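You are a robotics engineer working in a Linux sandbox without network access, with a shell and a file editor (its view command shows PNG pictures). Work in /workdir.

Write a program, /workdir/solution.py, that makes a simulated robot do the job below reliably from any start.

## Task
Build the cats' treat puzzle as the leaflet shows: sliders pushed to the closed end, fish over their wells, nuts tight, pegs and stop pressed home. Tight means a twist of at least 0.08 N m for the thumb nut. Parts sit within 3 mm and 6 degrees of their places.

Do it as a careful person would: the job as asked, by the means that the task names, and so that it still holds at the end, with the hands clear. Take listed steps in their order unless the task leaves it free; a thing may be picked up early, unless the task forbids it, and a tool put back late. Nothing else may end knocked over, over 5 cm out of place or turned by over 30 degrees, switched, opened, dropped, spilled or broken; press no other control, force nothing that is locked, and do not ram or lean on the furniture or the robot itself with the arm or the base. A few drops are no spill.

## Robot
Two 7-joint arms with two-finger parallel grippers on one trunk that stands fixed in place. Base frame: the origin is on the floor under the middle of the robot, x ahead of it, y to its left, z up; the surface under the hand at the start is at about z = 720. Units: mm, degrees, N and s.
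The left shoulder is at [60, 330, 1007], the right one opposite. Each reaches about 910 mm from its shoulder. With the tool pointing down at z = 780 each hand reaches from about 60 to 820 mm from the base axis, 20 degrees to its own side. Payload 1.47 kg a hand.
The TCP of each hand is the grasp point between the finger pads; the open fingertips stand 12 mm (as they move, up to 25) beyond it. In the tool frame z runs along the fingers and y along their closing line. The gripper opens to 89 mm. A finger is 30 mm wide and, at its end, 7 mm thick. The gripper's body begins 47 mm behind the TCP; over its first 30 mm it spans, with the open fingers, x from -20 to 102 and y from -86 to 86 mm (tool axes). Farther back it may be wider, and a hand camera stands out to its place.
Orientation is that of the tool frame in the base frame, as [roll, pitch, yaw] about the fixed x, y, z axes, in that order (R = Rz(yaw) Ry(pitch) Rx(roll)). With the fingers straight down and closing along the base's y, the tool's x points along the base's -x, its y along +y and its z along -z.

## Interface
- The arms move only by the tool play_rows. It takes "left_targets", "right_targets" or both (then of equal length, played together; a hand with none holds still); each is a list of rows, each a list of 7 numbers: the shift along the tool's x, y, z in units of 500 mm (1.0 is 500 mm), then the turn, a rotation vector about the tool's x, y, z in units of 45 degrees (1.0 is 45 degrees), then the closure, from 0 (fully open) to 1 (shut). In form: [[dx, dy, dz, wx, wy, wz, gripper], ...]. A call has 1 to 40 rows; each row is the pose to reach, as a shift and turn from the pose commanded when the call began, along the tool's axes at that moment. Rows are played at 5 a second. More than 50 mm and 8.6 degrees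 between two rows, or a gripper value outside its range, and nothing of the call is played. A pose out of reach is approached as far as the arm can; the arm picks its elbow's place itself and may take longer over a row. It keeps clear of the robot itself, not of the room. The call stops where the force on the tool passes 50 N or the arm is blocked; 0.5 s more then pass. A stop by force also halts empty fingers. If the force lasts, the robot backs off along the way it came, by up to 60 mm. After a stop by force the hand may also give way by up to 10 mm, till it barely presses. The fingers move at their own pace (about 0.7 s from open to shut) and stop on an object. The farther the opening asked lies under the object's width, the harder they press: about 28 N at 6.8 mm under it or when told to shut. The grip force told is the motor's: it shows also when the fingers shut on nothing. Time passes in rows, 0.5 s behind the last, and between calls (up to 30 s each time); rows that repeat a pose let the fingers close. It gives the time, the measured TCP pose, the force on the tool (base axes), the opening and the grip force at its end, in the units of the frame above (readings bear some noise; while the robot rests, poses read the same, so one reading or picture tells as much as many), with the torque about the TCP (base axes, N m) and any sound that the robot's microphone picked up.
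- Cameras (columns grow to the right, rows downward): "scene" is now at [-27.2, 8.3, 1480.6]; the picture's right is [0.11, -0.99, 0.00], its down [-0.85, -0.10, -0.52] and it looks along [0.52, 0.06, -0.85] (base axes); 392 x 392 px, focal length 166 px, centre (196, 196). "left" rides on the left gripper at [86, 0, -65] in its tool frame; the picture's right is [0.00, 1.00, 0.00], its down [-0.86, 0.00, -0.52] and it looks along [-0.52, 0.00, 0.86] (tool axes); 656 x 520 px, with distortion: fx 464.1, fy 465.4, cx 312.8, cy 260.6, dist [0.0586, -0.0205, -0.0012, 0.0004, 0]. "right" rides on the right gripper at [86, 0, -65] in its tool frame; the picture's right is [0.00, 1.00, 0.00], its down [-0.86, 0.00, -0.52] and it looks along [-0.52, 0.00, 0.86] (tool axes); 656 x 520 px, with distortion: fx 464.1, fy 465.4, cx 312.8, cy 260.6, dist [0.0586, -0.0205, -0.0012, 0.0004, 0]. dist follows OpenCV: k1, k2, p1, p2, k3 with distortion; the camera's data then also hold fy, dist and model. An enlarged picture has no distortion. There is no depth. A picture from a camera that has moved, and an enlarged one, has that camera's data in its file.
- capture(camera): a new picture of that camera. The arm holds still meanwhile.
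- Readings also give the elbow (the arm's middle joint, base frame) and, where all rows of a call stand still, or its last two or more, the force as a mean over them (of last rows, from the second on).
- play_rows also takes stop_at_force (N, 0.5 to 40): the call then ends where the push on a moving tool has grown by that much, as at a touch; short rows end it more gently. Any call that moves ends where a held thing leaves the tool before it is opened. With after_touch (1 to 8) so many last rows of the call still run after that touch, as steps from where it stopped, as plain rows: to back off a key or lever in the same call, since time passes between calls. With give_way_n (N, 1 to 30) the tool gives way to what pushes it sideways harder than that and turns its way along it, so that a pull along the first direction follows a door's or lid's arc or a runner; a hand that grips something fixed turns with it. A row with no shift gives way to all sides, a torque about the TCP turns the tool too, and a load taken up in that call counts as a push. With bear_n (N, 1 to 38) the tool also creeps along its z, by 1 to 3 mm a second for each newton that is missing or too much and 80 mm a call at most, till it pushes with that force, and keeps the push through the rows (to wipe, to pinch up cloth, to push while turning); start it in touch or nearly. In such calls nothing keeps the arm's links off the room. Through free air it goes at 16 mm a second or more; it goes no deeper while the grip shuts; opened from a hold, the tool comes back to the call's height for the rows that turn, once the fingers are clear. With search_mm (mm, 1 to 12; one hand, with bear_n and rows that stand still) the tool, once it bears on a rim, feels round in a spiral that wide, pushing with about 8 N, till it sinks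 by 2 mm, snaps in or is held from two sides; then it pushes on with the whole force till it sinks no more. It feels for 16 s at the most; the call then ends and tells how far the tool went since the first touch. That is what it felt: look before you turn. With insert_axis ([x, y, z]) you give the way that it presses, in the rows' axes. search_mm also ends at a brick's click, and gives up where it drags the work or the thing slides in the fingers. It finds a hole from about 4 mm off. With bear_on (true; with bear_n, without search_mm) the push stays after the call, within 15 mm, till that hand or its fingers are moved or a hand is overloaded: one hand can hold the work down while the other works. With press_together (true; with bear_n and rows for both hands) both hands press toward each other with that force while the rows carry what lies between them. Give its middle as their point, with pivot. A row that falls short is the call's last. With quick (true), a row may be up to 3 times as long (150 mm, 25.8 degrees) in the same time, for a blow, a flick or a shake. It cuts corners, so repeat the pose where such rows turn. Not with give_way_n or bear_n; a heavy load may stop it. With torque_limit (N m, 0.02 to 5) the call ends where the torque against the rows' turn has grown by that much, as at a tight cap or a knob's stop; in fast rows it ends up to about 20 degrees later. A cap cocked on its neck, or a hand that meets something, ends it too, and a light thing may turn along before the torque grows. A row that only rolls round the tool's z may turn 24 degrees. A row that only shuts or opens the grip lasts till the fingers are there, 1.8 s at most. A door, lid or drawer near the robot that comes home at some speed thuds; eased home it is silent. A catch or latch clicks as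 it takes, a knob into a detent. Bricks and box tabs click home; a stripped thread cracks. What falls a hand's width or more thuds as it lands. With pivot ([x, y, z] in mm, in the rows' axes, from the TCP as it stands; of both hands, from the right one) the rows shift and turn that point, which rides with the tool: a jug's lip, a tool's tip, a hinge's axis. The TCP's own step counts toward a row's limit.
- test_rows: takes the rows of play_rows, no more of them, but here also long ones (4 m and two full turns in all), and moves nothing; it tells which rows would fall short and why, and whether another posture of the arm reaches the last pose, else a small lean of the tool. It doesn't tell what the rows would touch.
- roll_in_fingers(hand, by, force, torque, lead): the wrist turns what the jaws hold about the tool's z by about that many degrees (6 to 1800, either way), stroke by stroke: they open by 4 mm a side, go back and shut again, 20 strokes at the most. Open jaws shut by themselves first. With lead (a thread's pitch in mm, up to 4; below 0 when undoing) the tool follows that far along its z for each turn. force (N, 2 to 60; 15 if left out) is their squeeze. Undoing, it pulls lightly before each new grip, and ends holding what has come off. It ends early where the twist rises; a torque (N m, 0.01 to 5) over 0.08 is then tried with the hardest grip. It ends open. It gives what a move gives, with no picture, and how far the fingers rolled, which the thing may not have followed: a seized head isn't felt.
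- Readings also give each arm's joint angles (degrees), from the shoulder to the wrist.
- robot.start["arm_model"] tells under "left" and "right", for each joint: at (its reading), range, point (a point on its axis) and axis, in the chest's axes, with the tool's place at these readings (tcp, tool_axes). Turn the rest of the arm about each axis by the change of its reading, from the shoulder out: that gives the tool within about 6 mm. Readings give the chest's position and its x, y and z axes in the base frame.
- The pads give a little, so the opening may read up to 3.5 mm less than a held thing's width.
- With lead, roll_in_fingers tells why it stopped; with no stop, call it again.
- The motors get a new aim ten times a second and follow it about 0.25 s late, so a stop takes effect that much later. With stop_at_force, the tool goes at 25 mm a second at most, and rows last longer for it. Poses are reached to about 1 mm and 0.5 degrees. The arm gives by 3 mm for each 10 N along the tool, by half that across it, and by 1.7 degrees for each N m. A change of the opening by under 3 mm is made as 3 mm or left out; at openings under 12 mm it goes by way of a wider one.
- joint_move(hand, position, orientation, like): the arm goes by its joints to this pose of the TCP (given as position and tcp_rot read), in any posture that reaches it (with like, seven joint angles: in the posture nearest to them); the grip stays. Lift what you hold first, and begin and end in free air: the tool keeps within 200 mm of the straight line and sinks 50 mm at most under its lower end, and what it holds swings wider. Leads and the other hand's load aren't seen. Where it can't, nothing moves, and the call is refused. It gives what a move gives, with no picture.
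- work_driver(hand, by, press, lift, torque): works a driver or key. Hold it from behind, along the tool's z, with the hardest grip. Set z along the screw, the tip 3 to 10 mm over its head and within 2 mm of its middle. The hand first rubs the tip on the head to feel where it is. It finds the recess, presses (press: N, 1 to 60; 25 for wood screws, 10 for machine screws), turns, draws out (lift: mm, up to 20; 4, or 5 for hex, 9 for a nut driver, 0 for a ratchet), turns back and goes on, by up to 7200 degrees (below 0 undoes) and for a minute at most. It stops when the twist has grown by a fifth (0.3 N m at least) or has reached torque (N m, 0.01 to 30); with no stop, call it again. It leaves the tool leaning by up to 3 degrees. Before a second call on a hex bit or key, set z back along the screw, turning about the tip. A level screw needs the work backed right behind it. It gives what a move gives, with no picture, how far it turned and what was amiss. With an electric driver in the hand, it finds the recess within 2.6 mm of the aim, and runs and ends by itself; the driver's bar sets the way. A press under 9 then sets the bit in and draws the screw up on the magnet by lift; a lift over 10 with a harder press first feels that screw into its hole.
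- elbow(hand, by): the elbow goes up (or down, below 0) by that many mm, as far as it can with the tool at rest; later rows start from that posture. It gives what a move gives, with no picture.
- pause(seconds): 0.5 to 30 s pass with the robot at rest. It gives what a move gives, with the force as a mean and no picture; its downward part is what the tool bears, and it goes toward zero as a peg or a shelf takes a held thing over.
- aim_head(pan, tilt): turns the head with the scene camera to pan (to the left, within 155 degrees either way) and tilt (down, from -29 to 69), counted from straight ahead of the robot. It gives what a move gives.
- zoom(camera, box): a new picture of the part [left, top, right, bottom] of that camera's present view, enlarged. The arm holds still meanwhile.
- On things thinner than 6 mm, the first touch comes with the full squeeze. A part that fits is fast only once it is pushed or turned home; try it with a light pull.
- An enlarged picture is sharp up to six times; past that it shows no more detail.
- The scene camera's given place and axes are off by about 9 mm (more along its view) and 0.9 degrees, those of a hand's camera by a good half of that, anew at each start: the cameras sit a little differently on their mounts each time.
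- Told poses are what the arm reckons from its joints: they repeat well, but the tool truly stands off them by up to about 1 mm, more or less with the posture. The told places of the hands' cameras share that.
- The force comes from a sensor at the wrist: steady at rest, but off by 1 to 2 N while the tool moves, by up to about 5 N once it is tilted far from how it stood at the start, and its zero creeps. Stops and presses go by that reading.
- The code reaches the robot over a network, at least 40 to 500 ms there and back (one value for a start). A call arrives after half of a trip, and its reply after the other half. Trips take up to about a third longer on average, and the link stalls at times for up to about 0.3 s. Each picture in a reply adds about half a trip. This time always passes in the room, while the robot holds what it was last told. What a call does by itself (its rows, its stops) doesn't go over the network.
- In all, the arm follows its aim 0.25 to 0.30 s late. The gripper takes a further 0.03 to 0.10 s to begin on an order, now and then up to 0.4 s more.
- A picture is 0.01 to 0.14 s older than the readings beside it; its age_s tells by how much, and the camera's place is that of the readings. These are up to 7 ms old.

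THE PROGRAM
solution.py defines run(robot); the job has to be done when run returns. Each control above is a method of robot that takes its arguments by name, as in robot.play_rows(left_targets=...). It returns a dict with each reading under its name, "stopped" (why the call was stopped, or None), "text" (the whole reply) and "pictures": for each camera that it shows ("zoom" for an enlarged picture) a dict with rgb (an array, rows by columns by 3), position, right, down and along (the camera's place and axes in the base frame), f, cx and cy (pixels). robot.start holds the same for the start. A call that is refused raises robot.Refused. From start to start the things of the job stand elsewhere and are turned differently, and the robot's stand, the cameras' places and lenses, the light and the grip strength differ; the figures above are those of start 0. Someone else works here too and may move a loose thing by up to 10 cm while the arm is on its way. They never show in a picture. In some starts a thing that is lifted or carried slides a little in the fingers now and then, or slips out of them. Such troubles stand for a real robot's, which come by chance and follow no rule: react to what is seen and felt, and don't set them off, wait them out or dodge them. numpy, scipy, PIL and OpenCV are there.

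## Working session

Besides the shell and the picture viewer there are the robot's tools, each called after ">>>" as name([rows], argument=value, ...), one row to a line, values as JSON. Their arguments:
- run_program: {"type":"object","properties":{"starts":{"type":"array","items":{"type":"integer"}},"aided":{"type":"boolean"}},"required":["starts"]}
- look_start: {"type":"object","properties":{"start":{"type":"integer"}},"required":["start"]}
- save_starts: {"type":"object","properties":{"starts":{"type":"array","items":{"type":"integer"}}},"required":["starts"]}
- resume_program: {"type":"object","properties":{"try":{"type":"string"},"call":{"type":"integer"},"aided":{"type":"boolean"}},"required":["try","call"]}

Start 0 reads:
time: 0.0
left_position: [468.1, 225.9, 1026.8]
left_tcp_rot: [179.9, 0.0, 179.9]
left_wrist_force: [0.0, 0.0, 0.0]
left_wrist_torque: [0.0, 0.0, 0.0]
left_gripper_width: 88.8
left_grip_force: 0.0
left_joint angles: [75.0, -19.7, -52.9, 118.3, -16.3, 74.5, -151.9]
left_elbow: [81.9, 407.0, 1294.0]
right_position: [444.6, -127.0, 1040.9]
right_tcp_rot: [-179.7, 0.0, -179.9]
right_wrist_force: [0.0, 0.0, 0.0]
right_wrist_torque: [0.0, 0.0, 0.0]
right_gripper_width: 88.8
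right_grip_force: 0.0
right_joint angles: [46.9, -9.0, -17.6, 114.0, -3.0, 74.8, -149.7]
right_elbow: [73.9, -338.0, 1304.1]
chest position: [0.1, -0.1, 1007.0]
chest axes: [[1.0, 0.0004, 0.0], [-0.0004, 1.0, 0.0], [0.0, 0.0, 1.0]]
head pan, tilt: [6.4, 58.4]
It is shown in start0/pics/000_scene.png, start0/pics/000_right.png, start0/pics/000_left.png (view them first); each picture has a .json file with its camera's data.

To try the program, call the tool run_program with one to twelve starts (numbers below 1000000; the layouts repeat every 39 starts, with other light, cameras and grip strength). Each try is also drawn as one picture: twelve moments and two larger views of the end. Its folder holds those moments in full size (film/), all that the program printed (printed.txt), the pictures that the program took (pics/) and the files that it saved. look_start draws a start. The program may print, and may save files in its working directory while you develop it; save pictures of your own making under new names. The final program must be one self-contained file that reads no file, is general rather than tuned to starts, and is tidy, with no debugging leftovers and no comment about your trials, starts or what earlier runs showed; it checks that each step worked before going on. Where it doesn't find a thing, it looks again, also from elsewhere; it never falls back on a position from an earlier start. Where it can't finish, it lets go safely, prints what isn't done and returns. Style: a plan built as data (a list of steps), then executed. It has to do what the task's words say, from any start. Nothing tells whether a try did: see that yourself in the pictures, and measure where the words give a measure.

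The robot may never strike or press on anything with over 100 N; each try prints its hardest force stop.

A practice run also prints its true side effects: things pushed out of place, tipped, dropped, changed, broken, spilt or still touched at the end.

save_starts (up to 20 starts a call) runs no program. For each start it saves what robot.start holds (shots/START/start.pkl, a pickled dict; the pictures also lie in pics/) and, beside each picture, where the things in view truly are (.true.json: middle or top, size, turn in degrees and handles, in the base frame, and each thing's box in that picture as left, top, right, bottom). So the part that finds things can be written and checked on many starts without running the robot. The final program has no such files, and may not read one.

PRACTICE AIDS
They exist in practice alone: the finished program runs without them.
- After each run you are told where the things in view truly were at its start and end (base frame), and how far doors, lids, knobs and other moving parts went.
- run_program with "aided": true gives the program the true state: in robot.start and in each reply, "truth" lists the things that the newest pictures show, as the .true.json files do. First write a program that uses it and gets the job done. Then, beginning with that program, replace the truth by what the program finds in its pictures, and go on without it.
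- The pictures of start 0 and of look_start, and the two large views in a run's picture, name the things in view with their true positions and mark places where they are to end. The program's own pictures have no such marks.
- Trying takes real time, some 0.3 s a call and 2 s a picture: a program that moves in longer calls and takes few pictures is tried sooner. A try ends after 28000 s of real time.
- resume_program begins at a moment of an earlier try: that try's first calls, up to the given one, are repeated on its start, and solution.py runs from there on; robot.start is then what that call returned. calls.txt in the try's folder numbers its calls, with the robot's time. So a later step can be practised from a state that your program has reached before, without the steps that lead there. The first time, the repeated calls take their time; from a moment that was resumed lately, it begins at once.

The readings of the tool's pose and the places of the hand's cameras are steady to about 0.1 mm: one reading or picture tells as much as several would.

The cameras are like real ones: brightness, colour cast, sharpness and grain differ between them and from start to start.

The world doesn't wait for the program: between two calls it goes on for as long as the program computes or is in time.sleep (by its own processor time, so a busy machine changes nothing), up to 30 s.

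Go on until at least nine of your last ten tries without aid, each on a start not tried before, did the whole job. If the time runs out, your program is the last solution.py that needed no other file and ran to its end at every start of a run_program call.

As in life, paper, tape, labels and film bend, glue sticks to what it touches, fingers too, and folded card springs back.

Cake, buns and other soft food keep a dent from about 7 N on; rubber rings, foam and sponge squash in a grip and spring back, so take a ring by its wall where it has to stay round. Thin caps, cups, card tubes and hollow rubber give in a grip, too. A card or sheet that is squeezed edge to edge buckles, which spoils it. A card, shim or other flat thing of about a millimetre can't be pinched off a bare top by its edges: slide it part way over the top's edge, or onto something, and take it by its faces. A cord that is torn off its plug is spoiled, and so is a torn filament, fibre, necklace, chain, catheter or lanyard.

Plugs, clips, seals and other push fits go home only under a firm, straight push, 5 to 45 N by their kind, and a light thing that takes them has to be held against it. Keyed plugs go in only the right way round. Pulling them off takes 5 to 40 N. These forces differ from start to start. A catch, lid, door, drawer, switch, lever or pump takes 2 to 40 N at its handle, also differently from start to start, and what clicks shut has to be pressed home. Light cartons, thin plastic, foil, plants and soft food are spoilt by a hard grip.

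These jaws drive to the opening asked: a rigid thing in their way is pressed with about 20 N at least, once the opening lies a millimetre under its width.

```bash
cd /workdir; ls -laR . | head -50; for f in start0/pics/*.json; do echo $f; cat $f; echo; done; nproc; free -g; python3 -c "import cv2, scipy, numpy, sys; print(cv2.__version__, scipy.__version__, numpy.__version__, sys.version)"
```

```text
.:
total 16
drwxr-xr-x  4 agent agent 4096 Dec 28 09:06 .
drwxr-xr-x 22 root  root  4096 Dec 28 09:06 ..
drwxr-xr-x  2 agent agent 4096 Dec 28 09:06 pics
drwxr-xr-x  3 agent agent 4096 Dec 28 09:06 start0

./pics:
total 8
drwxr-xr-x 2 agent agent 4096 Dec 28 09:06 .
drwxr-xr-x 4 agent agent 4096 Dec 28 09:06 ..

./start0:
total 12
drwxr-xr-x 3 agent agent 4096 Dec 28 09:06 .
drwxr-xr-x 4 agent agent 4096 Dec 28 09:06 ..
drwxr-xr-x 2 agent agent 4096 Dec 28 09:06 pics

./start0/pics:
total 1144
drwxr-xr-x 2 agent agent   4096 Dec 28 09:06 .
drwxr-xr-x 3 agent agent   4096 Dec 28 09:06 ..
-rw-r--r-- 1 agent agent    271 Jan  1  1970 000_left.json
-rw-r--r-- 1 agent agent 496375 Jan  1  1970 000_left.png
-rw-r--r-- 1 agent agent    272 Jan  1  1970 000_right.json
-rw-r--r-- 1 agent agent 389996 Jan  1  1970 000_right.png
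-rw-r--r-- 1 agent agent    192 Jan  1  1970 000_scene.json
-rw-r--r-- 1 agent agent 257676 Jan  1  1970 000_scene.png
start0/pics/000_left.json
{"position": [381.9, 226.4, 1092.6], "right": [0.0023, 1.0, 0.0002], "down": [0.8554, -0.0021, 0.518], "along": [0.518, -0.0011, -0.8554], "f": 464.1, "cx": 312.8, "cy": 260.6, "fy": 465.4, "dist": [0.0586, -0.0205, -0.0012, 0.0004, 0], "model": "radial", "age_s": 0.045}
start0/pics/000_right.json
{"position": [357.7, -126.9, 1105.0], "right": [-0.0012, 1.0, -0.0062], "down": [0.8554, 0.0042, 0.518], "along": [0.518, -0.0046, -0.8554], "f": 464.1, "cx": 312.8, "cy": 260.6, "fy": 465.4, "dist": [0.0586, -0.0205, -0.0012, 0.0004, 0], "model": "radial", "age_s": 0.03}
start0/pics/000_scene.json
{"position": [-27.2, 8.3, 1480.6], "right": [0.1116, -0.9938, 0.0], "down": [-0.846, -0.095, -0.5247], "along": [0.5214, 0.0585, -0.8513], "f": 166.1, "cx": 196.0, "cy": 196.0, "age_s": 0.041}
2
               total        used        free      shared  buff/cache   available
Mem:               3           0           3           0           0           3
Swap:              0           0           0
4.12.0 1.16.1 2.3.5 3.13.15 (main, Aug  5 2026, 12:25:43) [GCC 15.3.0]
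```

View /workdir/start0/pics/000_scene.png

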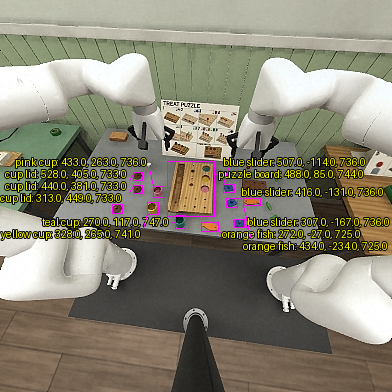

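View /workdir/start0/pics/000_right.png

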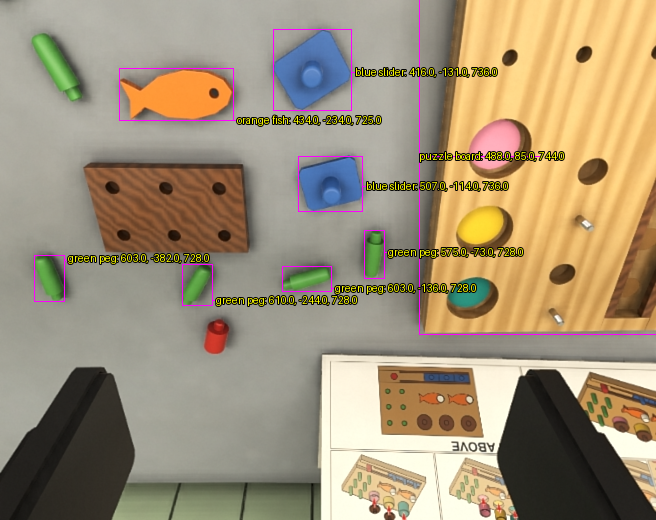

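View /workdir/start0/pics/000_left.png

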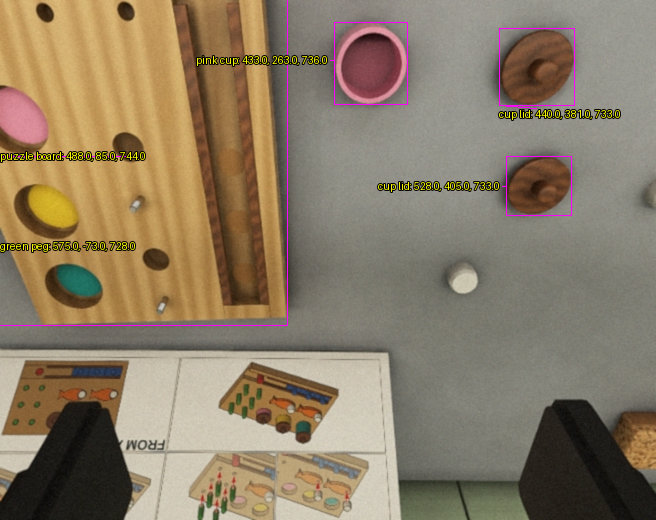

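>>> save_starts(starts=[0,1,2,3,4,5,6,7,8,9,10,11,12,13,14,15,16,17,18,19])

```text
shots/0: start.pkl, pics/000_scene.true.json, pics/000_right.true.json, pics/000_left.true.json
shots/1: start.pkl, pics/000_scene.true.json, pics/000_right.true.json, pics/000_left.true.json
shots/2: start.pkl, pics/000_scene.true.json, pics/000_right.true.json, pics/000_left.true.json
shots/3: start.pkl, pics/000_scene.true.json, pics/000_right.true.json, pics/000_left.true.json
shots/4: start.pkl, pics/000_scene.true.json, pics/000_right.true.json, pics/000_left.true.json
shots/5: start.pkl, pics/000_scene.true.json, pics/000_right.true.json, pics/000_left.true.json
shots/6: start.pkl, pics/000_scene.true.json, pics/000_right.true.json, pics/000_left.true.json
shots/7: start.pkl, pics/000_scene.true.json, pics/000_right.true.json, pics/000_left.true.json
shots/8: start.pkl, pics/000_scene.true.json, pics/000_right.true.json, pics/000_left.true.json
shots/9: start.pkl, pics/000_scene.true.json, pics/000_right.true.json, pics/000_left.true.json
shots/10: start.pkl, pics/000_scene.true.json, pics/000_right.true.json, pics/000_left.true.json
shots/11: start.pkl, pics/000_scene.true.json, pics/000_right.true.json, pics/000_left.true.json
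shots/12: start.pkl, pics/000_scene.true.json, pics/000_right.true.json, pics/000_left.true.json
shots/13: start.pkl, pics/000_scene.true.json, pics/000_right.true.json, pics/000_left.true.json
shots/14: start.pkl, pics/000_scene.true.json, pics/000_right.true.json, pics/000_left.true.json
shots/15: start.pkl, pics/000_scene.true.json, pics/000_right.true.json, pics/000_left.true.json
shots/16: start.pkl, pics/000_scene.true.json, pics/000_right.true.json, pics/000_left.true.json
shots/17: start.pkl, pics/000_scene.true.json, pics/000_right.true.json, pics/000_left.true.json
shots/18: start.pkl, pics/000_scene.true.json, pics/000_right.true.json, pics/000_left.true.json
shots/19: start.pkl, pics/000_scene.true.json, pics/000_right.true.json, pics/000_left.true.json
```

>>> look_start(start=1)

```text
time: 0.0
left_position: [372.4, 275.4, 1075.1]
left_tcp_rot: [-180.0, -0.1, -179.9]
left_wrist_force: [0.0, 0.0, 0.0]
left_wrist_torque: [0.0, 0.0, 0.0]
left_gripper_width: 88.9
left_grip_force: 0.1
left_joint angles: [52.1, -37.8, -29.5, 127.2, -17.6, 87.0, -150.9]
left_elbow: [-7.9, 459.2, 1267.0]
right_position: [450.2, -108.7, 993.8]
right_tcp_rot: [180.0, 0.0, 180.0]
right_wrist_force: [0.0, 0.0, 0.0]
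right_wrist_torque: [0.0, 0.0, 0.0]
right_gripper_width: 88.9
right_grip_force: 0.1
right_joint angles: [27.7, -4.9, 1.9, 118.0, 0.2, 66.9, -150.5]
right_elbow: [83.0, -315.9, 1302.9]
chest position: [0.1, 0.1, 1007.0]
chest axes: [[1.0, 0.0, 0.0], [0.0, 1.0, 0.0], [0.0, 0.0, 1.0]]
head pan, tilt: [14.7, 62.6]
pictures: runs/002_start1/pics/000_scene.png, runs/002_start1/pics/000_right.png, runs/002_start1/pics/000_left.png
```

```bash
cd /workdir; ls -R shots/0 runs; for f in shots/0/pics/*.true.json; do echo $f; cat $f; echo; done; python3 -c "
import pickle
d=pickle.load(open('shots/0/start.pkl','rb'))
for k,v in d.items():
    if k=='pictures':
        for c,p in v.items(): print(c,{a:(b if a!='rgb' else b.shape) for a,b in p.items()})
    else: print(k,repr(v))
"
```

```text
runs:
002_start1

runs/002_start1:
pics

runs/002_start1/pics:
000_left.json
000_left.png
000_right.json
000_right.png
000_scene.json
000_scene.png

shots/0:
pics
start.pkl

shots/0/pics:
000_left.json
000_left.png
000_left.true.json
000_right.json
000_right.png
000_right.true.json
000_scene.json
000_scene.png
000_scene.true.json
shots/0/pics/000_left.true.json
{"time_s": 0.0, "things": [{"name": "puzzle board", "centre": [488.0, 85.0, 744.0], "size": [320.0, 220.0, 49.0], "yaw": -178.0, "tilt": 0, "foot_top_z": [720.0, 769.0], "box": [-34, -16, 287, 325]}, {"name": "blue slider", "centre": [307.0, -167.0, 736.0], "size": [50.0, 40.0, 32.0], "yaw": -87.0, "tilt": 0, "foot_top_z": [720.0, 752.0]}, {"name": "blue slider", "centre": [416.0, -131.0, 736.0], "size": [50.0, 40.0, 32.0], "yaw": -59.0, "tilt": 0, "foot_top_z": [720.0, 752.0]}, {"name": "blue slider", "centre": [507.0, -114.0, 736.0], "size": [50.0, 40.0, 32.0], "yaw": 105.0, "tilt": 0, "foot_top_z": [720.0, 752.0]}, {"name": "teal cup",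 "centre": [270.0, 117.0, 747.0], "size": [46.0, 46.0, 54.0], "yaw": -146.0, "tilt": 0, "foot_top_z": [720.0, 774.0]}, {"name": "cup lid", "centre": [313.0, 449.0, 733.0], "size": [48.0, 48.0, 27.0], "yaw": 173.0, "tilt": 0, "foot_top_z": [720.0, 747.0]}, {"name": "yellow cup", "centre": [328.0, 265.0, 741.0], "size": [46.0, 46.0, 42.0], "yaw": -141.0, "tilt": 0, "foot_top_z": [720.0, 762.0]}, {"name": "cup lid", "centre": [440.0, 381.0, 733.0], "size": [48.0, 48.0, 27.0], "yaw": -23.0, "tilt": 0, "foot_top_z": [720.0, 747.0], "box": [499, 28, 574, 105]}, {"name": "pink cup", "centre": [433.0, 263.0, 736.0], "size": [46.0, 46.0, 32.0], "yaw": 8.0, "tilt": 0, "foot_top_z": [720.0, 752.0], "box": [334, 22, 407, 104]}, {"name": "cup lid", "centre": [528.0, 405.0, 733.0], "size": [48.0, 48.0, 27.0], "yaw": 128.0, "tilt": 0, "foot_top_z": [720.0, 747.0], "box": [506, 156, 571, 215]}, {"name": "orange fish", "centre": [272.0, -27.0, 725.0], "size": [80.0, 36.0, 10.0], "yaw": 83.0, "tilt": 0, "foot_top_z": [720.0, 730.0]}, {"name": "orange fish", "centre": [434.0, -234.0, 725.0], "size": [80.0, 36.0, 10.0], "yaw": -85.0, "tilt": 0, "foot_top_z": [720.0, 730.0]}, {"name": "green peg", "centre": [610.0, -244.0, 728.0], "size": [16.0, 16.0, 47.0], "yaw": 149.0, "tilt": 91, "foot_top_z": [719.0, 736.0]}, {"name": "green peg", "centre": [603.0, -136.0, 728.0], "size": [16.0, 16.0, 47.0], "yaw": 108.0, "tilt": 91, "foot_top_z": [719.0, 736.0]}, {"name": "green peg", "centre": [603.0, -382.0, 728.0], "size": [16.0, 16.0, 47.0], "yaw": -176.0, "tilt": 91, "foot_top_z": [719.0, 736.0]}, {"name": "green peg", "centre": [575.0, -73.0, 728.0], "size": [16.0, 16.0, 47.0], "yaw": -3.0, "tilt": 91, "foot_top_z": [719.0, 736.0], "box": [-31, 225, -19, 265]}]}
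shots/0/pics/000_right.true.json
{"time_s": 0.0, "things": [{"name": "puzzle board", "centre": [488.0, 85.0, 744.0], "size": [320.0, 220.0, 49.0], "yaw": -178.0, "tilt": 0, "foot_top_z": [720.0, 769.0], "box": [419, -17, 660, 334]}, {"name": "blue slider", "centre": [307.0, -167.0, 736.0], "size": [50.0, 40.0, 32.0], "yaw": -87.0, "tilt": 0, "foot_top_z": [720.0, 752.0]}, {"name": "blue slider", "centre": [416.0, -131.0, 736.0], "size": [50.0, 40.0, 32.0], "yaw": -59.0, "tilt": 0, "foot_top_z": [720.0, 752.0], "box": [273, 29, 351, 110]}, {"name": "blue slider", "centre": [507.0, -114.0, 736.0], "size": [50.0, 40.0, 32.0], "yaw": 105.0, "tilt": 0, "foot_top_z": [720.0, 752.0], "box": [298, 156, 362, 211]}, {"name": "teal cup", "centre": [270.0, 117.0, 747.0], "size": [46.0, 46.0, 54.0], "yaw": -146.0, "tilt": 0, "foot_top_z": [720.0, 774.0]}, {"name": "cup lid", "centre": [313.0, 449.0, 733.0], "size": [48.0, 48.0, 27.0], "yaw": 173.0, "tilt": 0, "foot_top_z": [720.0, 747.0]}, {"name": "yellow cup", "centre": [328.0, 265.0, 741.0], "size": [46.0, 46.0, 42.0], "yaw": -141.0, "tilt": 0, "foot_top_z": [720.0, 762.0]}, {"name": "cup lid", "centre": [440.0, 381.0, 733.0], "size": [48.0, 48.0, 27.0], "yaw": -23.0, "tilt": 0, "foot_top_z": [720.0, 747.0]}, {"name": "pink cup", "centre": [433.0, 263.0, 736.0], "size": [46.0, 46.0, 32.0], "yaw": 8.0, "tilt": 0, "foot_top_z": [720.0, 752.0]}, {"name": "cup lid", "centre": [528.0, 405.0, 733.0], "size": [48.0, 48.0, 27.0], "yaw": 128.0, "tilt": 0, "foot_top_z": [720.0, 747.0]}, {"name": "orange fish", "centre": [272.0, -27.0, 725.0], "size": [80.0, 36.0, 10.0], "yaw": 83.0, "tilt": 0, "foot_top_z": [720.0, 730.0]}, {"name": "orange fish", "centre": [434.0, -234.0, 725.0], "size": [80.0, 36.0, 10.0], "yaw": -85.0, "tilt": 0, "foot_top_z":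 [720.0, 730.0], "box": [119, 68, 233, 120]}, {"name": "green peg", "centre": [610.0, -244.0, 728.0], "size": [16.0, 16.0, 47.0], "yaw": 149.0, "tilt": 91, "foot_top_z": [719.0, 736.0], "box": [182, 264, 212, 305]}, {"name": "green peg", "centre": [603.0, -136.0, 728.0], "size": [16.0, 16.0, 47.0], "yaw": 108.0, "tilt": 91, "foot_top_z": [719.0, 736.0], "box": [282, 266, 331, 291]}, {"name": "green peg", "centre": [603.0, -382.0, 728.0], "size": [16.0, 16.0, 47.0], "yaw": -176.0, "tilt": 91, "foot_top_z": [719.0, 736.0], "box": [34, 255, 64, 301]}, {"name": "green peg", "centre": [575.0, -73.0, 728.0], "size": [16.0, 16.0, 47.0], "yaw": -3.0, "tilt": 91, "foot_top_z": [719.0, 736.0], "box": [364, 230, 384, 278]}]}
shots/0/pics/000_scene.true.json
{"time_s": 0.0, "things": [{"name": "puzzle board", "centre": [488.0, 85.0, 744.0], "size": [320.0, 220.0, 49.0], "yaw": -178.0, "tilt": 0, "foot_top_z": [720.0, 769.0], "box": [167, 161, 214, 216]}, {"name": "blue slider", "centre": [307.0, -167.0, 736.0], "size": [50.0, 40.0, 32.0], "yaw": -87.0, "tilt": 0, "foot_top_z": [720.0, 752.0], "box": [234, 219, 244, 227]}, {"name": "blue slider", "centre": [416.0, -131.0, 736.0], "size": [50.0, 40.0, 32.0], "yaw": -59.0, "tilt": 0, "foot_top_z": [720.0, 752.0], "box": [226, 198, 237, 207]}, {"name": "blue slider", "centre": [507.0, -114.0, 736.0], "size": [50.0, 40.0, 32.0], "yaw": 105.0, "tilt": 0, "foot_top_z": [720.0, 752.0], "box": [223, 184, 234, 192]}, {"name": "teal cup", "centre": [270.0, 117.0, 747.0], "size": [46.0, 46.0, 54.0], "yaw": -146.0, "tilt": 0, "foot_top_z": [720.0, 774.0], "box": [175, 215, 185, 228]}, {"name": "cup lid", "centre": [313.0, 449.0, 733.0], "size": [48.0, 48.0, 27.0], "yaw": 173.0, "tilt": 0, "foot_top_z": [720.0, 747.0], "box": [112, 204, 122, 213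]}, {"name": "yellow cup", "centre": [328.0, 265.0, 741.0], "size": [46.0, 46.0, 42.0], "yaw": -141.0, "tilt": 0, "foot_top_z": [720.0, 762.0], "box": [147, 202, 158, 214]}, {"name": "cup lid", "centre": [440.0, 381.0, 733.0], "size": [48.0, 48.0, 27.0], "yaw": -23.0, "tilt": 0, "foot_top_z": [720.0, 747.0], "box": [133, 185, 142, 193]}, {"name": "pink cup", "centre": [433.0, 263.0, 736.0], "size": [46.0, 46.0, 32.0], "yaw": 8.0, "tilt": 0, "foot_top_z": [720.0, 752.0], "box": [153, 186, 163, 197]}, {"name": "cup lid", "centre": [528.0, 405.0, 733.0], "size": [48.0, 48.0, 27.0], "yaw": 128.0, "tilt": 0, "foot_top_z": [720.0, 747.0], "box": [133, 172, 142, 180]}, {"name": "orange fish", "centre": [272.0, -27.0, 725.0], "size": [80.0, 36.0, 10.0], "yaw": 83.0, "tilt": 0, "foot_top_z": [720.0, 730.0], "box": [201, 222, 218, 231]}, {"name": "orange fish", "centre": [434.0, -234.0, 725.0], "size": [80.0, 36.0, 10.0], "yaw": -85.0, "tilt": 0, "foot_top_z": [720.0, 730.0], "box": [243, 198, 260, 205]}, {"name": "green peg", "centre": [610.0, -244.0, 728.0], "size": [16.0, 16.0, 47.0], "yaw": 149.0, "tilt": 91, "foot_top_z": [719.0, 736.0]}, {"name": "green peg", "centre": [603.0, -136.0, 728.0], "size": [16.0, 16.0, 47.0], "yaw": 108.0, "tilt": 91, "foot_top_z": [719.0, 736.0]}, {"name": "green peg", "centre": [603.0, -382.0, 728.0], "size": [16.0, 16.0, 47.0], "yaw": -176.0, "tilt": 91, "foot_top_z": [719.0, 736.0]}, {"name": "green peg", "centre": [575.0, -73.0, 728.0], "size": [16.0, 16.0, 47.0], "yaw": -3.0, "tilt": 91, "foot_top_z": [719.0, 736.0]}]}
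stopped None
text 'time: 0.0\nleft_position: [468.1, 225.9, 1026.8]\nleft_tcp_rot: [179.9, 0.0, 179.9]\nleft_wrist_force: [0.0, 0.0, 0.0]\nleft_wrist_torque: [0.0, 0.0, 0.0]\nleft_gripper_width: 88.8\nleft_grip_force: 0.0\nleft_joint angles: [75.0, -19.7, -52.9, 118.3, -16.3, 74.5, -151.9]\nleft_elbow: [81.9, 407.0, 1294.0]\nright_position: [444.6, -127.0, 1040.9]\nright_tcp_rot: [-179.7, 0.0, -179.9]\nright_wrist_force: [0.0, 0.0, 0.0]\nright_wrist_torque: [0.0, 0.0, 0.0]\nright_gripper_width: 88.8\nright_grip_force: 0.0\nright_joint angles: [46.9, -9.0, -17.6, 114.0, -3.0, 74.8, -149.7]\nright_elbow: [73.9, -338.0, 1304.1]\nchest position: [0.1, -0.1, 1007.0]\nchest axes: [[1.0, 0.0004, 0.0], [-0.0004, 1.0, 0.0], [0.0, 0.0, 1.0]]\nhead pan, tilt: [6.4, 58.4]'
time 0.0
left_position [468.1, 225.9, 1026.8]
left_tcp_rot [179.9, 0.0, 179.9]
left_wrist_force [0.0, 0.0, 0.0]
left_wrist_torque [0.0, 0.0, 0.0]
left_gripper_width 88.8
left_grip_force 0.0
left_joint angles [75.0, -19.7, -52.9, 118.3, -16.3, 74.5, -151.9]
left_elbow [81.9, 407.0, 1294.0]
right_position [444.6, -127.0, 1040.9]
right_tcp_rot [-179.7, 0.0, -179.9]
right_wrist_force [0.0, 0.0, 0.0]
right_wrist_torque [0.0, 0.0, 0.0]
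right_gripper_width 88.8
right_grip_force 0.0
right_joint angles [46.9, -9.0, -17.6, 114.0, -3.0, 74.8, -149.7]
right_elbow [73.9, -338.0, 1304.1]
chest position [0.1, -0.1, 1007.0]
chest axes [[1.0, 0.0004, 0.0], [-0.0004, 1.0, 0.0], [0.0, 0.0, 1.0]]
head pan, tilt [6.4, 58.4]
scene {'position': array([ -27.2,    8.3, 1480.6]), 'right': array([ 0.1116, -0.9938,  0.    ]), 'down': array([-0.846 , -0.095 , -0.5247]), 'along': array([ 0.5214,  0.0585, -0.8513]), 'f': 166.1, 'cx': 196.0, 'cy': 196.0, 'age_s': 0.041, 'rgb': (392, 392, 3)}
right {'position': array([ 357.7, -126.9, 1105. ]), 'right': array([-0.0012,  1.    , -0.0062]), 'down': array([0.8554, 0.0042, 0.518 ]), 'along': array([ 0.518 , -0.0046, -0.8554]), 'f': 464.1, 'cx': 312.8, 'cy': 260.6, 'fy': 465.4, 'dist': array([ 0.0586, -0.0205, -0.0012,  0.0004,  0.    ]), 'model': 'radial', 'age_s': 0.03, 'rgb': (520, 656, 3)}
left {'position': array([ 381.9,  226.4, 1092.6]), 'right': array([2.3e-03, 1.0e+00, 2.0e-04]), 'down': array([ 0.8554, -0.0021,  0.518 ]), 'along': array([ 0.518 , -0.0011, -0.8554]), 'f': 464.1, 'cx': 312.8, 'cy': 260.6, 'fy': 465.4, 'dist': array([ 0.0586, -0.0205, -0.0012,  0.0004,  0.    ]), 'model': 'radial', 'age_s': 0.045, 'rgb': (520, 656, 3)}
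arm_model {'left': {'at': [74.98, -19.68, -52.91, 118.3, -16.27, 74.54, -151.91], 'range': [[-175.0, 175.0], [-116.0, 118.0], [-175.0, 175.0], [-3.0, 181.0], [-175.0, 175.0], [-95.0, 178.0], [-175.0, 175.0]], 'point': [[60.0, 330.0, 0.0], [60.0, 330.0, 0.0], [34.4, 425.3, 275.9], [82.6, 407.3, 286.6], [401.3, 261.1, 266.6], [401.3, 261.1, 266.6], [468.2, 225.4, 169.5]], 'axis': [[0.0, 0.0, -1.0], [0.9658, 0.2591, 0.0], [0.0872, -0.3252, -0.9416], [0.3878, 0.8817, -0.2686], [-0.8493, 0.455, 0.2676], [0.4726, 0.8813, 0.0014], [0.0003, -0.0018, 1.0]], 'slides': [False, False, False, False, False, False, False], 'tcp': [468.2, 225.7, 19.7], 'tool_axes': [[-1.0, 0.002, 0.0003], [0.002, 1.0, 0.0018], [-0.0003, 0.0018, -1.0]]}, 'right': {'at': [46.94, -8.98, -17.6, 113.97, -3.03, 74.76, -149.74], 'range': [[-175.0, 175.0], [-116.0, 118.0], [-175.0, 175.0], [-3.0, 181.0], [-175.0, 175.0], [-95.0, 178.0], [-175.0, 175.0]], 'point': [[60.0, -330.0, 0.0], [60.0, -330.0, 0.0], [28.8, -363.4, 289.4], [74.1, -338.1, 297.2], [378.9, -164.5, 280.9], [378.9, -164.5, 280.9], [444.5, -126.6, 183.7]], 'axis': [[0.0, 0.0, 1.0], [-0.7306, 0.6828, 0.0], [-0.1065, -0.114, 0.9878], [-0.4925, 0.869, 0.0472], [0.8326, 0.4862, -0.2654], [-0.5052, 0.863, -0.0039], [-0.0003, -0.0047, -1.0]], 'slides': [False, False, False, False, False, False, False], 'tcp': [444.4, -127.3, 34.0], 'tool_axes': [[-1.0, -0.0015, 0.0003], [-0.0015, 1.0, -0.0047], [-0.0003, -0.0047, -1.0]]}}
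```

View /workdir/runs/002_start1/pics/000_scene.png

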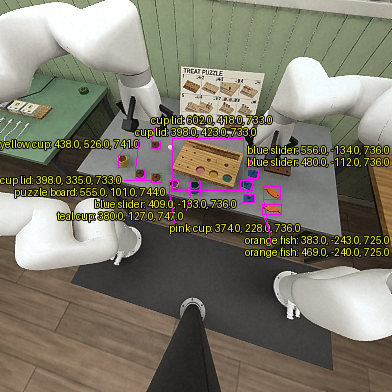

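>>> save_starts(starts=[20,21,22,23,24,25,26,27,28,29,30,31,32,33,34,35,36,37,38])

```text
shots/20: start.pkl, pics/000_scene.true.json, pics/000_right.true.json, pics/000_left.true.json
shots/21: start.pkl, pics/000_scene.true.json, pics/000_right.true.json, pics/000_left.true.json
shots/22: start.pkl, pics/000_scene.true.json, pics/000_right.true.json, pics/000_left.true.json
shots/23: start.pkl, pics/000_scene.true.json, pics/000_right.true.json, pics/000_left.true.json
shots/24: start.pkl, pics/000_scene.true.json, pics/000_right.true.json, pics/000_left.true.json
shots/25: start.pkl, pics/000_scene.true.json, pics/000_right.true.json, pics/000_left.true.json
shots/26: start.pkl, pics/000_scene.true.json, pics/000_right.true.json, pics/000_left.true.json
shots/27: start.pkl, pics/000_scene.true.json, pics/000_right.true.json, pics/000_left.true.json
shots/28: start.pkl, pics/000_scene.true.json, pics/000_right.true.json, pics/000_left.true.json
shots/29: start.pkl, pics/000_scene.true.json, pics/000_right.true.json, pics/000_left.true.json
shots/30: start.pkl, pics/000_scene.true.json, pics/000_right.true.json, pics/000_left.true.json
shots/31: start.pkl, pics/000_scene.true.json, pics/000_right.true.json, pics/000_left.true.json
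shots/32: start.pkl, pics/000_scene.true.json, pics/000_right.true.json, pics/000_left.true.json
shots/33: start.pkl, pics/000_scene.true.json, pics/000_right.true.json, pics/000_left.true.json
shots/34: start.pkl, pics/000_scene.true.json, pics/000_right.true.json, pics/000_left.true.json
shots/35: start.pkl, pics/000_scene.true.json, pics/000_right.true.json, pics/000_left.true.json
shots/36: start.pkl, pics/000_scene.true.json, pics/000_right.true.json, pics/000_left.true.json
shots/37: start.pkl, pics/000_scene.true.json, pics/000_right.true.json, pics/000_left.true.json
shots/38: start.pkl, pics/000_scene.true.json, pics/000_right.true.json, pics/000_left.true.json
```

```bash
cd /workdir; mkdir -p tmp; cat > tmp/mont.py <<'E'
import pickle,json,cv2,numpy as np
ims=[]
for s in range(39):
    d=pickle.load(open(f'shots/{s}/start.pkl','rb'))
    p=d['pictures']['scene']
    # top down warp
    xs=np.arange(950,100,-2.5); ys=np.arange(650,-650,-2.5)
    X,Y=np.meshgrid(xs,ys,indexing='ij')
    P=np.stack([X,Y,np.full_like(X,725)],-1)-p['position']
    u=P@p['right']/(P@p['along'])*p['f']+p['cx']; v=P@p['down']/(P@p['along'])*p['f']+p['cy']
    im=cv2.remap(p['rgb'],u.astype('f4'),v.astype('f4'),cv2.INTER_CUBIC)
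    cv2.putText(im,str(s),(5,25),0,0.8,(255,0,0),2)
    ims.append(im)
    t=json.load(open(f'shots/{s}/pics/000_scene.true.json'))['things']
    b=[x for x in t if x['name']=='puzzle board']
    print(s,len(t),[(x['centre'],x['yaw'],x['foot_top_z']) for x in b],d['left_position'],d['right_position'],d['chest position'],d['head pan, tilt'], sorted(set(x['name'] for x in t)-{'puzzle board','blue slider','teal cup','cup lid','yellow cup','pink cup','orange fish','green peg'}))
ims.append(ims[0]*0)
for k in range(4):
    sub=ims[k*12:(k+1)*12]
    while len(sub)%3: sub.append(ims[0]*0)
    cv2.imwrite(f'tmp/mont{k}.png',np.vstack([np.hstack(sub[i:i+3]) for i in range(0,len(sub),3)])[:,:,::-1])
E
python3 tmp/mont.py
```

```text
0 16 [([488.0, 85.0, 744.0], -178.0, [720.0, 769.0])] [468.1, 225.9, 1026.8] [444.6, -127.0, 1040.9] [0.1, -0.1, 1007.0] [6.4, 58.4] []
1 16 [([555.0, 101.0, 744.0], 85.0, [720.0, 769.0])] [372.4, 275.4, 1075.1] [450.2, -108.7, 993.8] [0.1, 0.1, 1007.0] [14.7, 62.6] []
2 16 [([602.0, 138.0, 744.0], -3.0, [720.0, 769.0])] [469.0, 437.0, 980.3] [462.0, -28.5, 1055.2] [0.2, 0.0, 1006.9] [7.3, 52.7] []
3 16 [([539.0, 40.0, 744.0], -93.0, [720.0, 769.0])] [436.1, 155.4, 1021.4] [432.1, -167.9, 1010.9] [0.1, 0.0, 1007.0] [-1.0, 54.4] []
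4 16 [([572.0, 69.0, 744.0], 87.0, [720.0, 769.0])] [425.5, 182.6, 1056.4] [398.8, -235.8, 1045.1] [-0.1, -0.1, 1007.2] [6.2, 53.0] []
5 16 [([520.0, -50.0, 744.0], -90.0, [720.0, 769.0])] [446.0, 124.0, 1035.8] [443.0, -303.3, 981.9] [0.2, 0.1, 1007.0] [-8.4, 56.7] []
6 16 [([455.0, -12.0, 744.0], -85.0, [720.0, 769.0])] [545.5, 315.9, 983.7] [376.8, -108.6, 1071.0] [-0.0, -0.1, 1006.8] [0.7, 51.1] []
7 16 [([549.0, -9.0, 744.0], -89.0, [720.0, 769.0])] [471.7, 251.5, 1014.4] [425.7, -181.2, 1032.5] [-0.0, 0.0, 1006.9] [2.4, 59.8] []
8 16 [([602.0, 48.0, 744.0], -91.0, [720.0, 769.0])] [374.6, 271.4, 1074.4] [451.4, -101.4, 997.7] [0.2, 0.0, 1006.9] [4.1, 52.1] []
9 16 [([528.0, 91.0, 744.0], 91.0, [720.0, 769.0])] [396.7, 237.5, 1053.8] [378.5, -99.7, 1067.7] [0.0, -0.2, 1007.1] [3.9, 53.5] []
10 16 [([570.0, 100.0, 744.0], -90.0, [720.0, 769.0])] [493.1, 297.2, 993.6] [439.9, -143.6, 1012.7] [0.0, -0.3, 1007.0] [-1.0, 54.2] []
11 16 [([534.0, 90.0, 744.0], 100.0, [720.0, 769.0])] [457.1, 275.5, 969.1] [549.5, -131.0, 969.5] [0.1, 0.1, 1007.0] [6.2, 57.8] []
12 16 [([520.0, 0.0, 744.0], -90.0, [720.0, 769.0])] [424.3, 183.9, 1070.3] [426.7, -240.7, 1056.8] [-0.1, -0.1, 1007.0] [-4.4, 57.2] []
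13 16 [([481.0, 113.0, 744.0], 91.0, [720.0, 769.0])] [488.1, 404.2, 981.5] [457.3, -70.4, 982.2] [0.0, 0.0, 1007.0] [6.6, 52.9] []
14 16 [([464.0, 101.0, 744.0], -90.0, [720.0, 769.0])] [418.0, 461.0, 1024.6] [462.1, -4.5, 994.3] [-0.0, 0.0, 1007.1] [10.6, 58.6] []
15 16 [([441.0, 190.0, 744.0], -83.0, [720.0, 769.0])] [415.0, 492.2, 992.0] [390.6, 33.0, 1071.2] [-0.1, 0.1, 1007.1] [7.8, 55.9] []
16 16 [([447.0, 27.0, 744.0], -102.0, [720.0, 769.0])] [459.7, 218.3, 1032.5] [453.0, -95.9, 978.6] [0.0, -0.1, 1007.1] [-2.7, 56.0] []
17 16 [([418.0, 170.0, 744.0], 82.0, [720.0, 769.0])] [396.4, 482.1, 993.4] [462.8, -0.6, 1014.3] [0.0, -0.1, 1007.1] [12.3, 56.0] []
18 16 [([554.0, 52.0, 744.0], -90.0, [720.0, 769.0])] [396.1, 239.3, 1069.7] [488.3, -169.1, 971.7] [0.0, 0.1, 1007.0] [2.0, 53.9] []
19 16 [([479.0, -2.0, 744.0], -180.0, [720.0, 769.0])] [420.2, 196.3, 1042.1] [449.3, -108.7, 989.3] [-0.1, -0.1, 1006.9] [-0.9, 54.5] []
20 16 [([530.0, 166.0, 744.0], -85.0, [720.0, 769.0])] [374.6, 271.2, 1074.4] [446.6, -121.8, 1031.8] [-0.1, -0.1, 1007.0] [8.2, 46.8] []
21 16 [([567.0, -40.0, 744.0], -89.0, [720.0, 769.0])] [423.3, 187.6, 1037.3] [423.9, -185.7, 1043.2] [0.1, 0.0, 1007.1] [-5.1, 51.4] []
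22 16 [([489.0, 61.0, 744.0], 84.0, [720.0, 769.0])] [467.7, 210.6, 1020.9] [430.0, -171.4, 1017.4] [-0.0, 0.0, 1007.1] [3.3, 52.9] []
23 16 [([506.0, 40.0, 744.0], -75.0, [720.0, 769.0])] [417.3, 200.6, 1051.2] [434.6, -158.9, 1048.2] [0.1, 0.0, 1007.1] [-1.4, 57.2] []
24 16 [([620.0, 0.0, 744.0], -90.0, [720.0, 769.0])] [426.5, 179.4, 1038.1] [420.6, -192.9, 1035.4] [-0.0, -0.0, 1006.9] [-4.3, 50.2] []
25 16 [([512.0, 61.0, 744.0], -88.0, [720.0, 769.0])] [397.8, 237.1, 1050.1] [435.6, -155.7, 993.5] [0.0, 0.0, 1007.0] [6.4, 45.8] []
26 16 [([461.0, 126.0, 744.0], -89.0, [720.0, 769.0])] [472.6, 330.2, 970.1] [372.6, -121.4, 1069.8] [0.1, -0.1, 1006.9] [8.2, 55.4] []
27 16 [([562.0, 35.0, 744.0], -88.0, [720.0, 769.0])] [428.3, 175.9, 1010.7] [432.9, -163.6, 1020.4] [0.1, -0.0, 1007.0] [1.5, 49.7] []
28 16 [([570.0, 50.0, 744.0], -90.0, [720.0, 769.0])] [459.8, 267.0, 1056.7] [547.9, -157.8, 969.1] [0.0, 0.0, 1006.9] [2.0, 55.7] []
29 16 [([421.0, 41.0, 744.0], -8.0, [720.0, 769.0])] [402.9, 228.2, 1035.4] [451.7, -101.3, 1051.7] [0.0, -0.1, 1006.9] [3.2, 58.6] []
30 16 [([564.0, 30.0, 744.0], -89.0, [720.0, 769.0])] [446.2, 355.6, 1060.8] [384.3, -77.5, 1069.6] [0.0, 0.0, 1006.8] [-0.4, 53.0] []
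31 16 [([533.0, 83.0, 744.0], 88.0, [720.0, 769.0])] [483.8, 355.7, 969.9] [574.6, -144.9, 969.4] [0.1, -0.1, 1007.0] [8.3, 59.4] []
32 16 [([540.0, 98.0, 744.0], -88.0, [720.0, 769.0])] [440.2, 292.7, 1026.8] [452.9, -95.5, 1044.0] [-0.1, -0.1, 1007.1] [3.8, 57.9] []
33 16 [([481.0, 49.0, 744.0], 176.0, [720.0, 769.0])] [449.3, 292.1, 1034.2] [496.9, -91.7, 1036.3] [0.2, -0.1, 1007.0] [7.3, 54.3] []
34 16 [([501.0, -74.0, 744.0], -91.0, [720.0, 769.0])] [478.6, 314.8, 973.5] [617.4, -243.5, 992.7] [0.1, 0.1, 1007.0] [-5.7, 54.1] []
35 16 [([620.0, -50.0, 744.0], -90.0, [720.0, 769.0])] [532.8, 189.3, 980.0] [425.3, -182.6, 1002.2] [0.1, -0.0, 1007.0] [1.9, 45.8] []
36 16 [([567.0, 63.0, 744.0], -89.0, [720.0, 769.0])] [407.6, 367.9, 1034.1] [461.6, -34.2, 1029.8] [0.1, 0.1, 1007.1] [1.5, 50.4] []
37 16 [([533.0, -100.0, 744.0], -90.0, [720.0, 769.0])] [380.7, 94.0, 1060.9] [490.5, -266.3, 978.7] [-0.1, 0.0, 1007.1] [-10.6, 56.9] []
38 16 [([536.0, 32.0, 744.0], -108.0, [720.0, 769.0])] [463.3, 266.4, 1023.9] [431.0, -168.7, 1021.4] [-0.1, -0.0, 1007.1] [-2.9, 46.3] []
```

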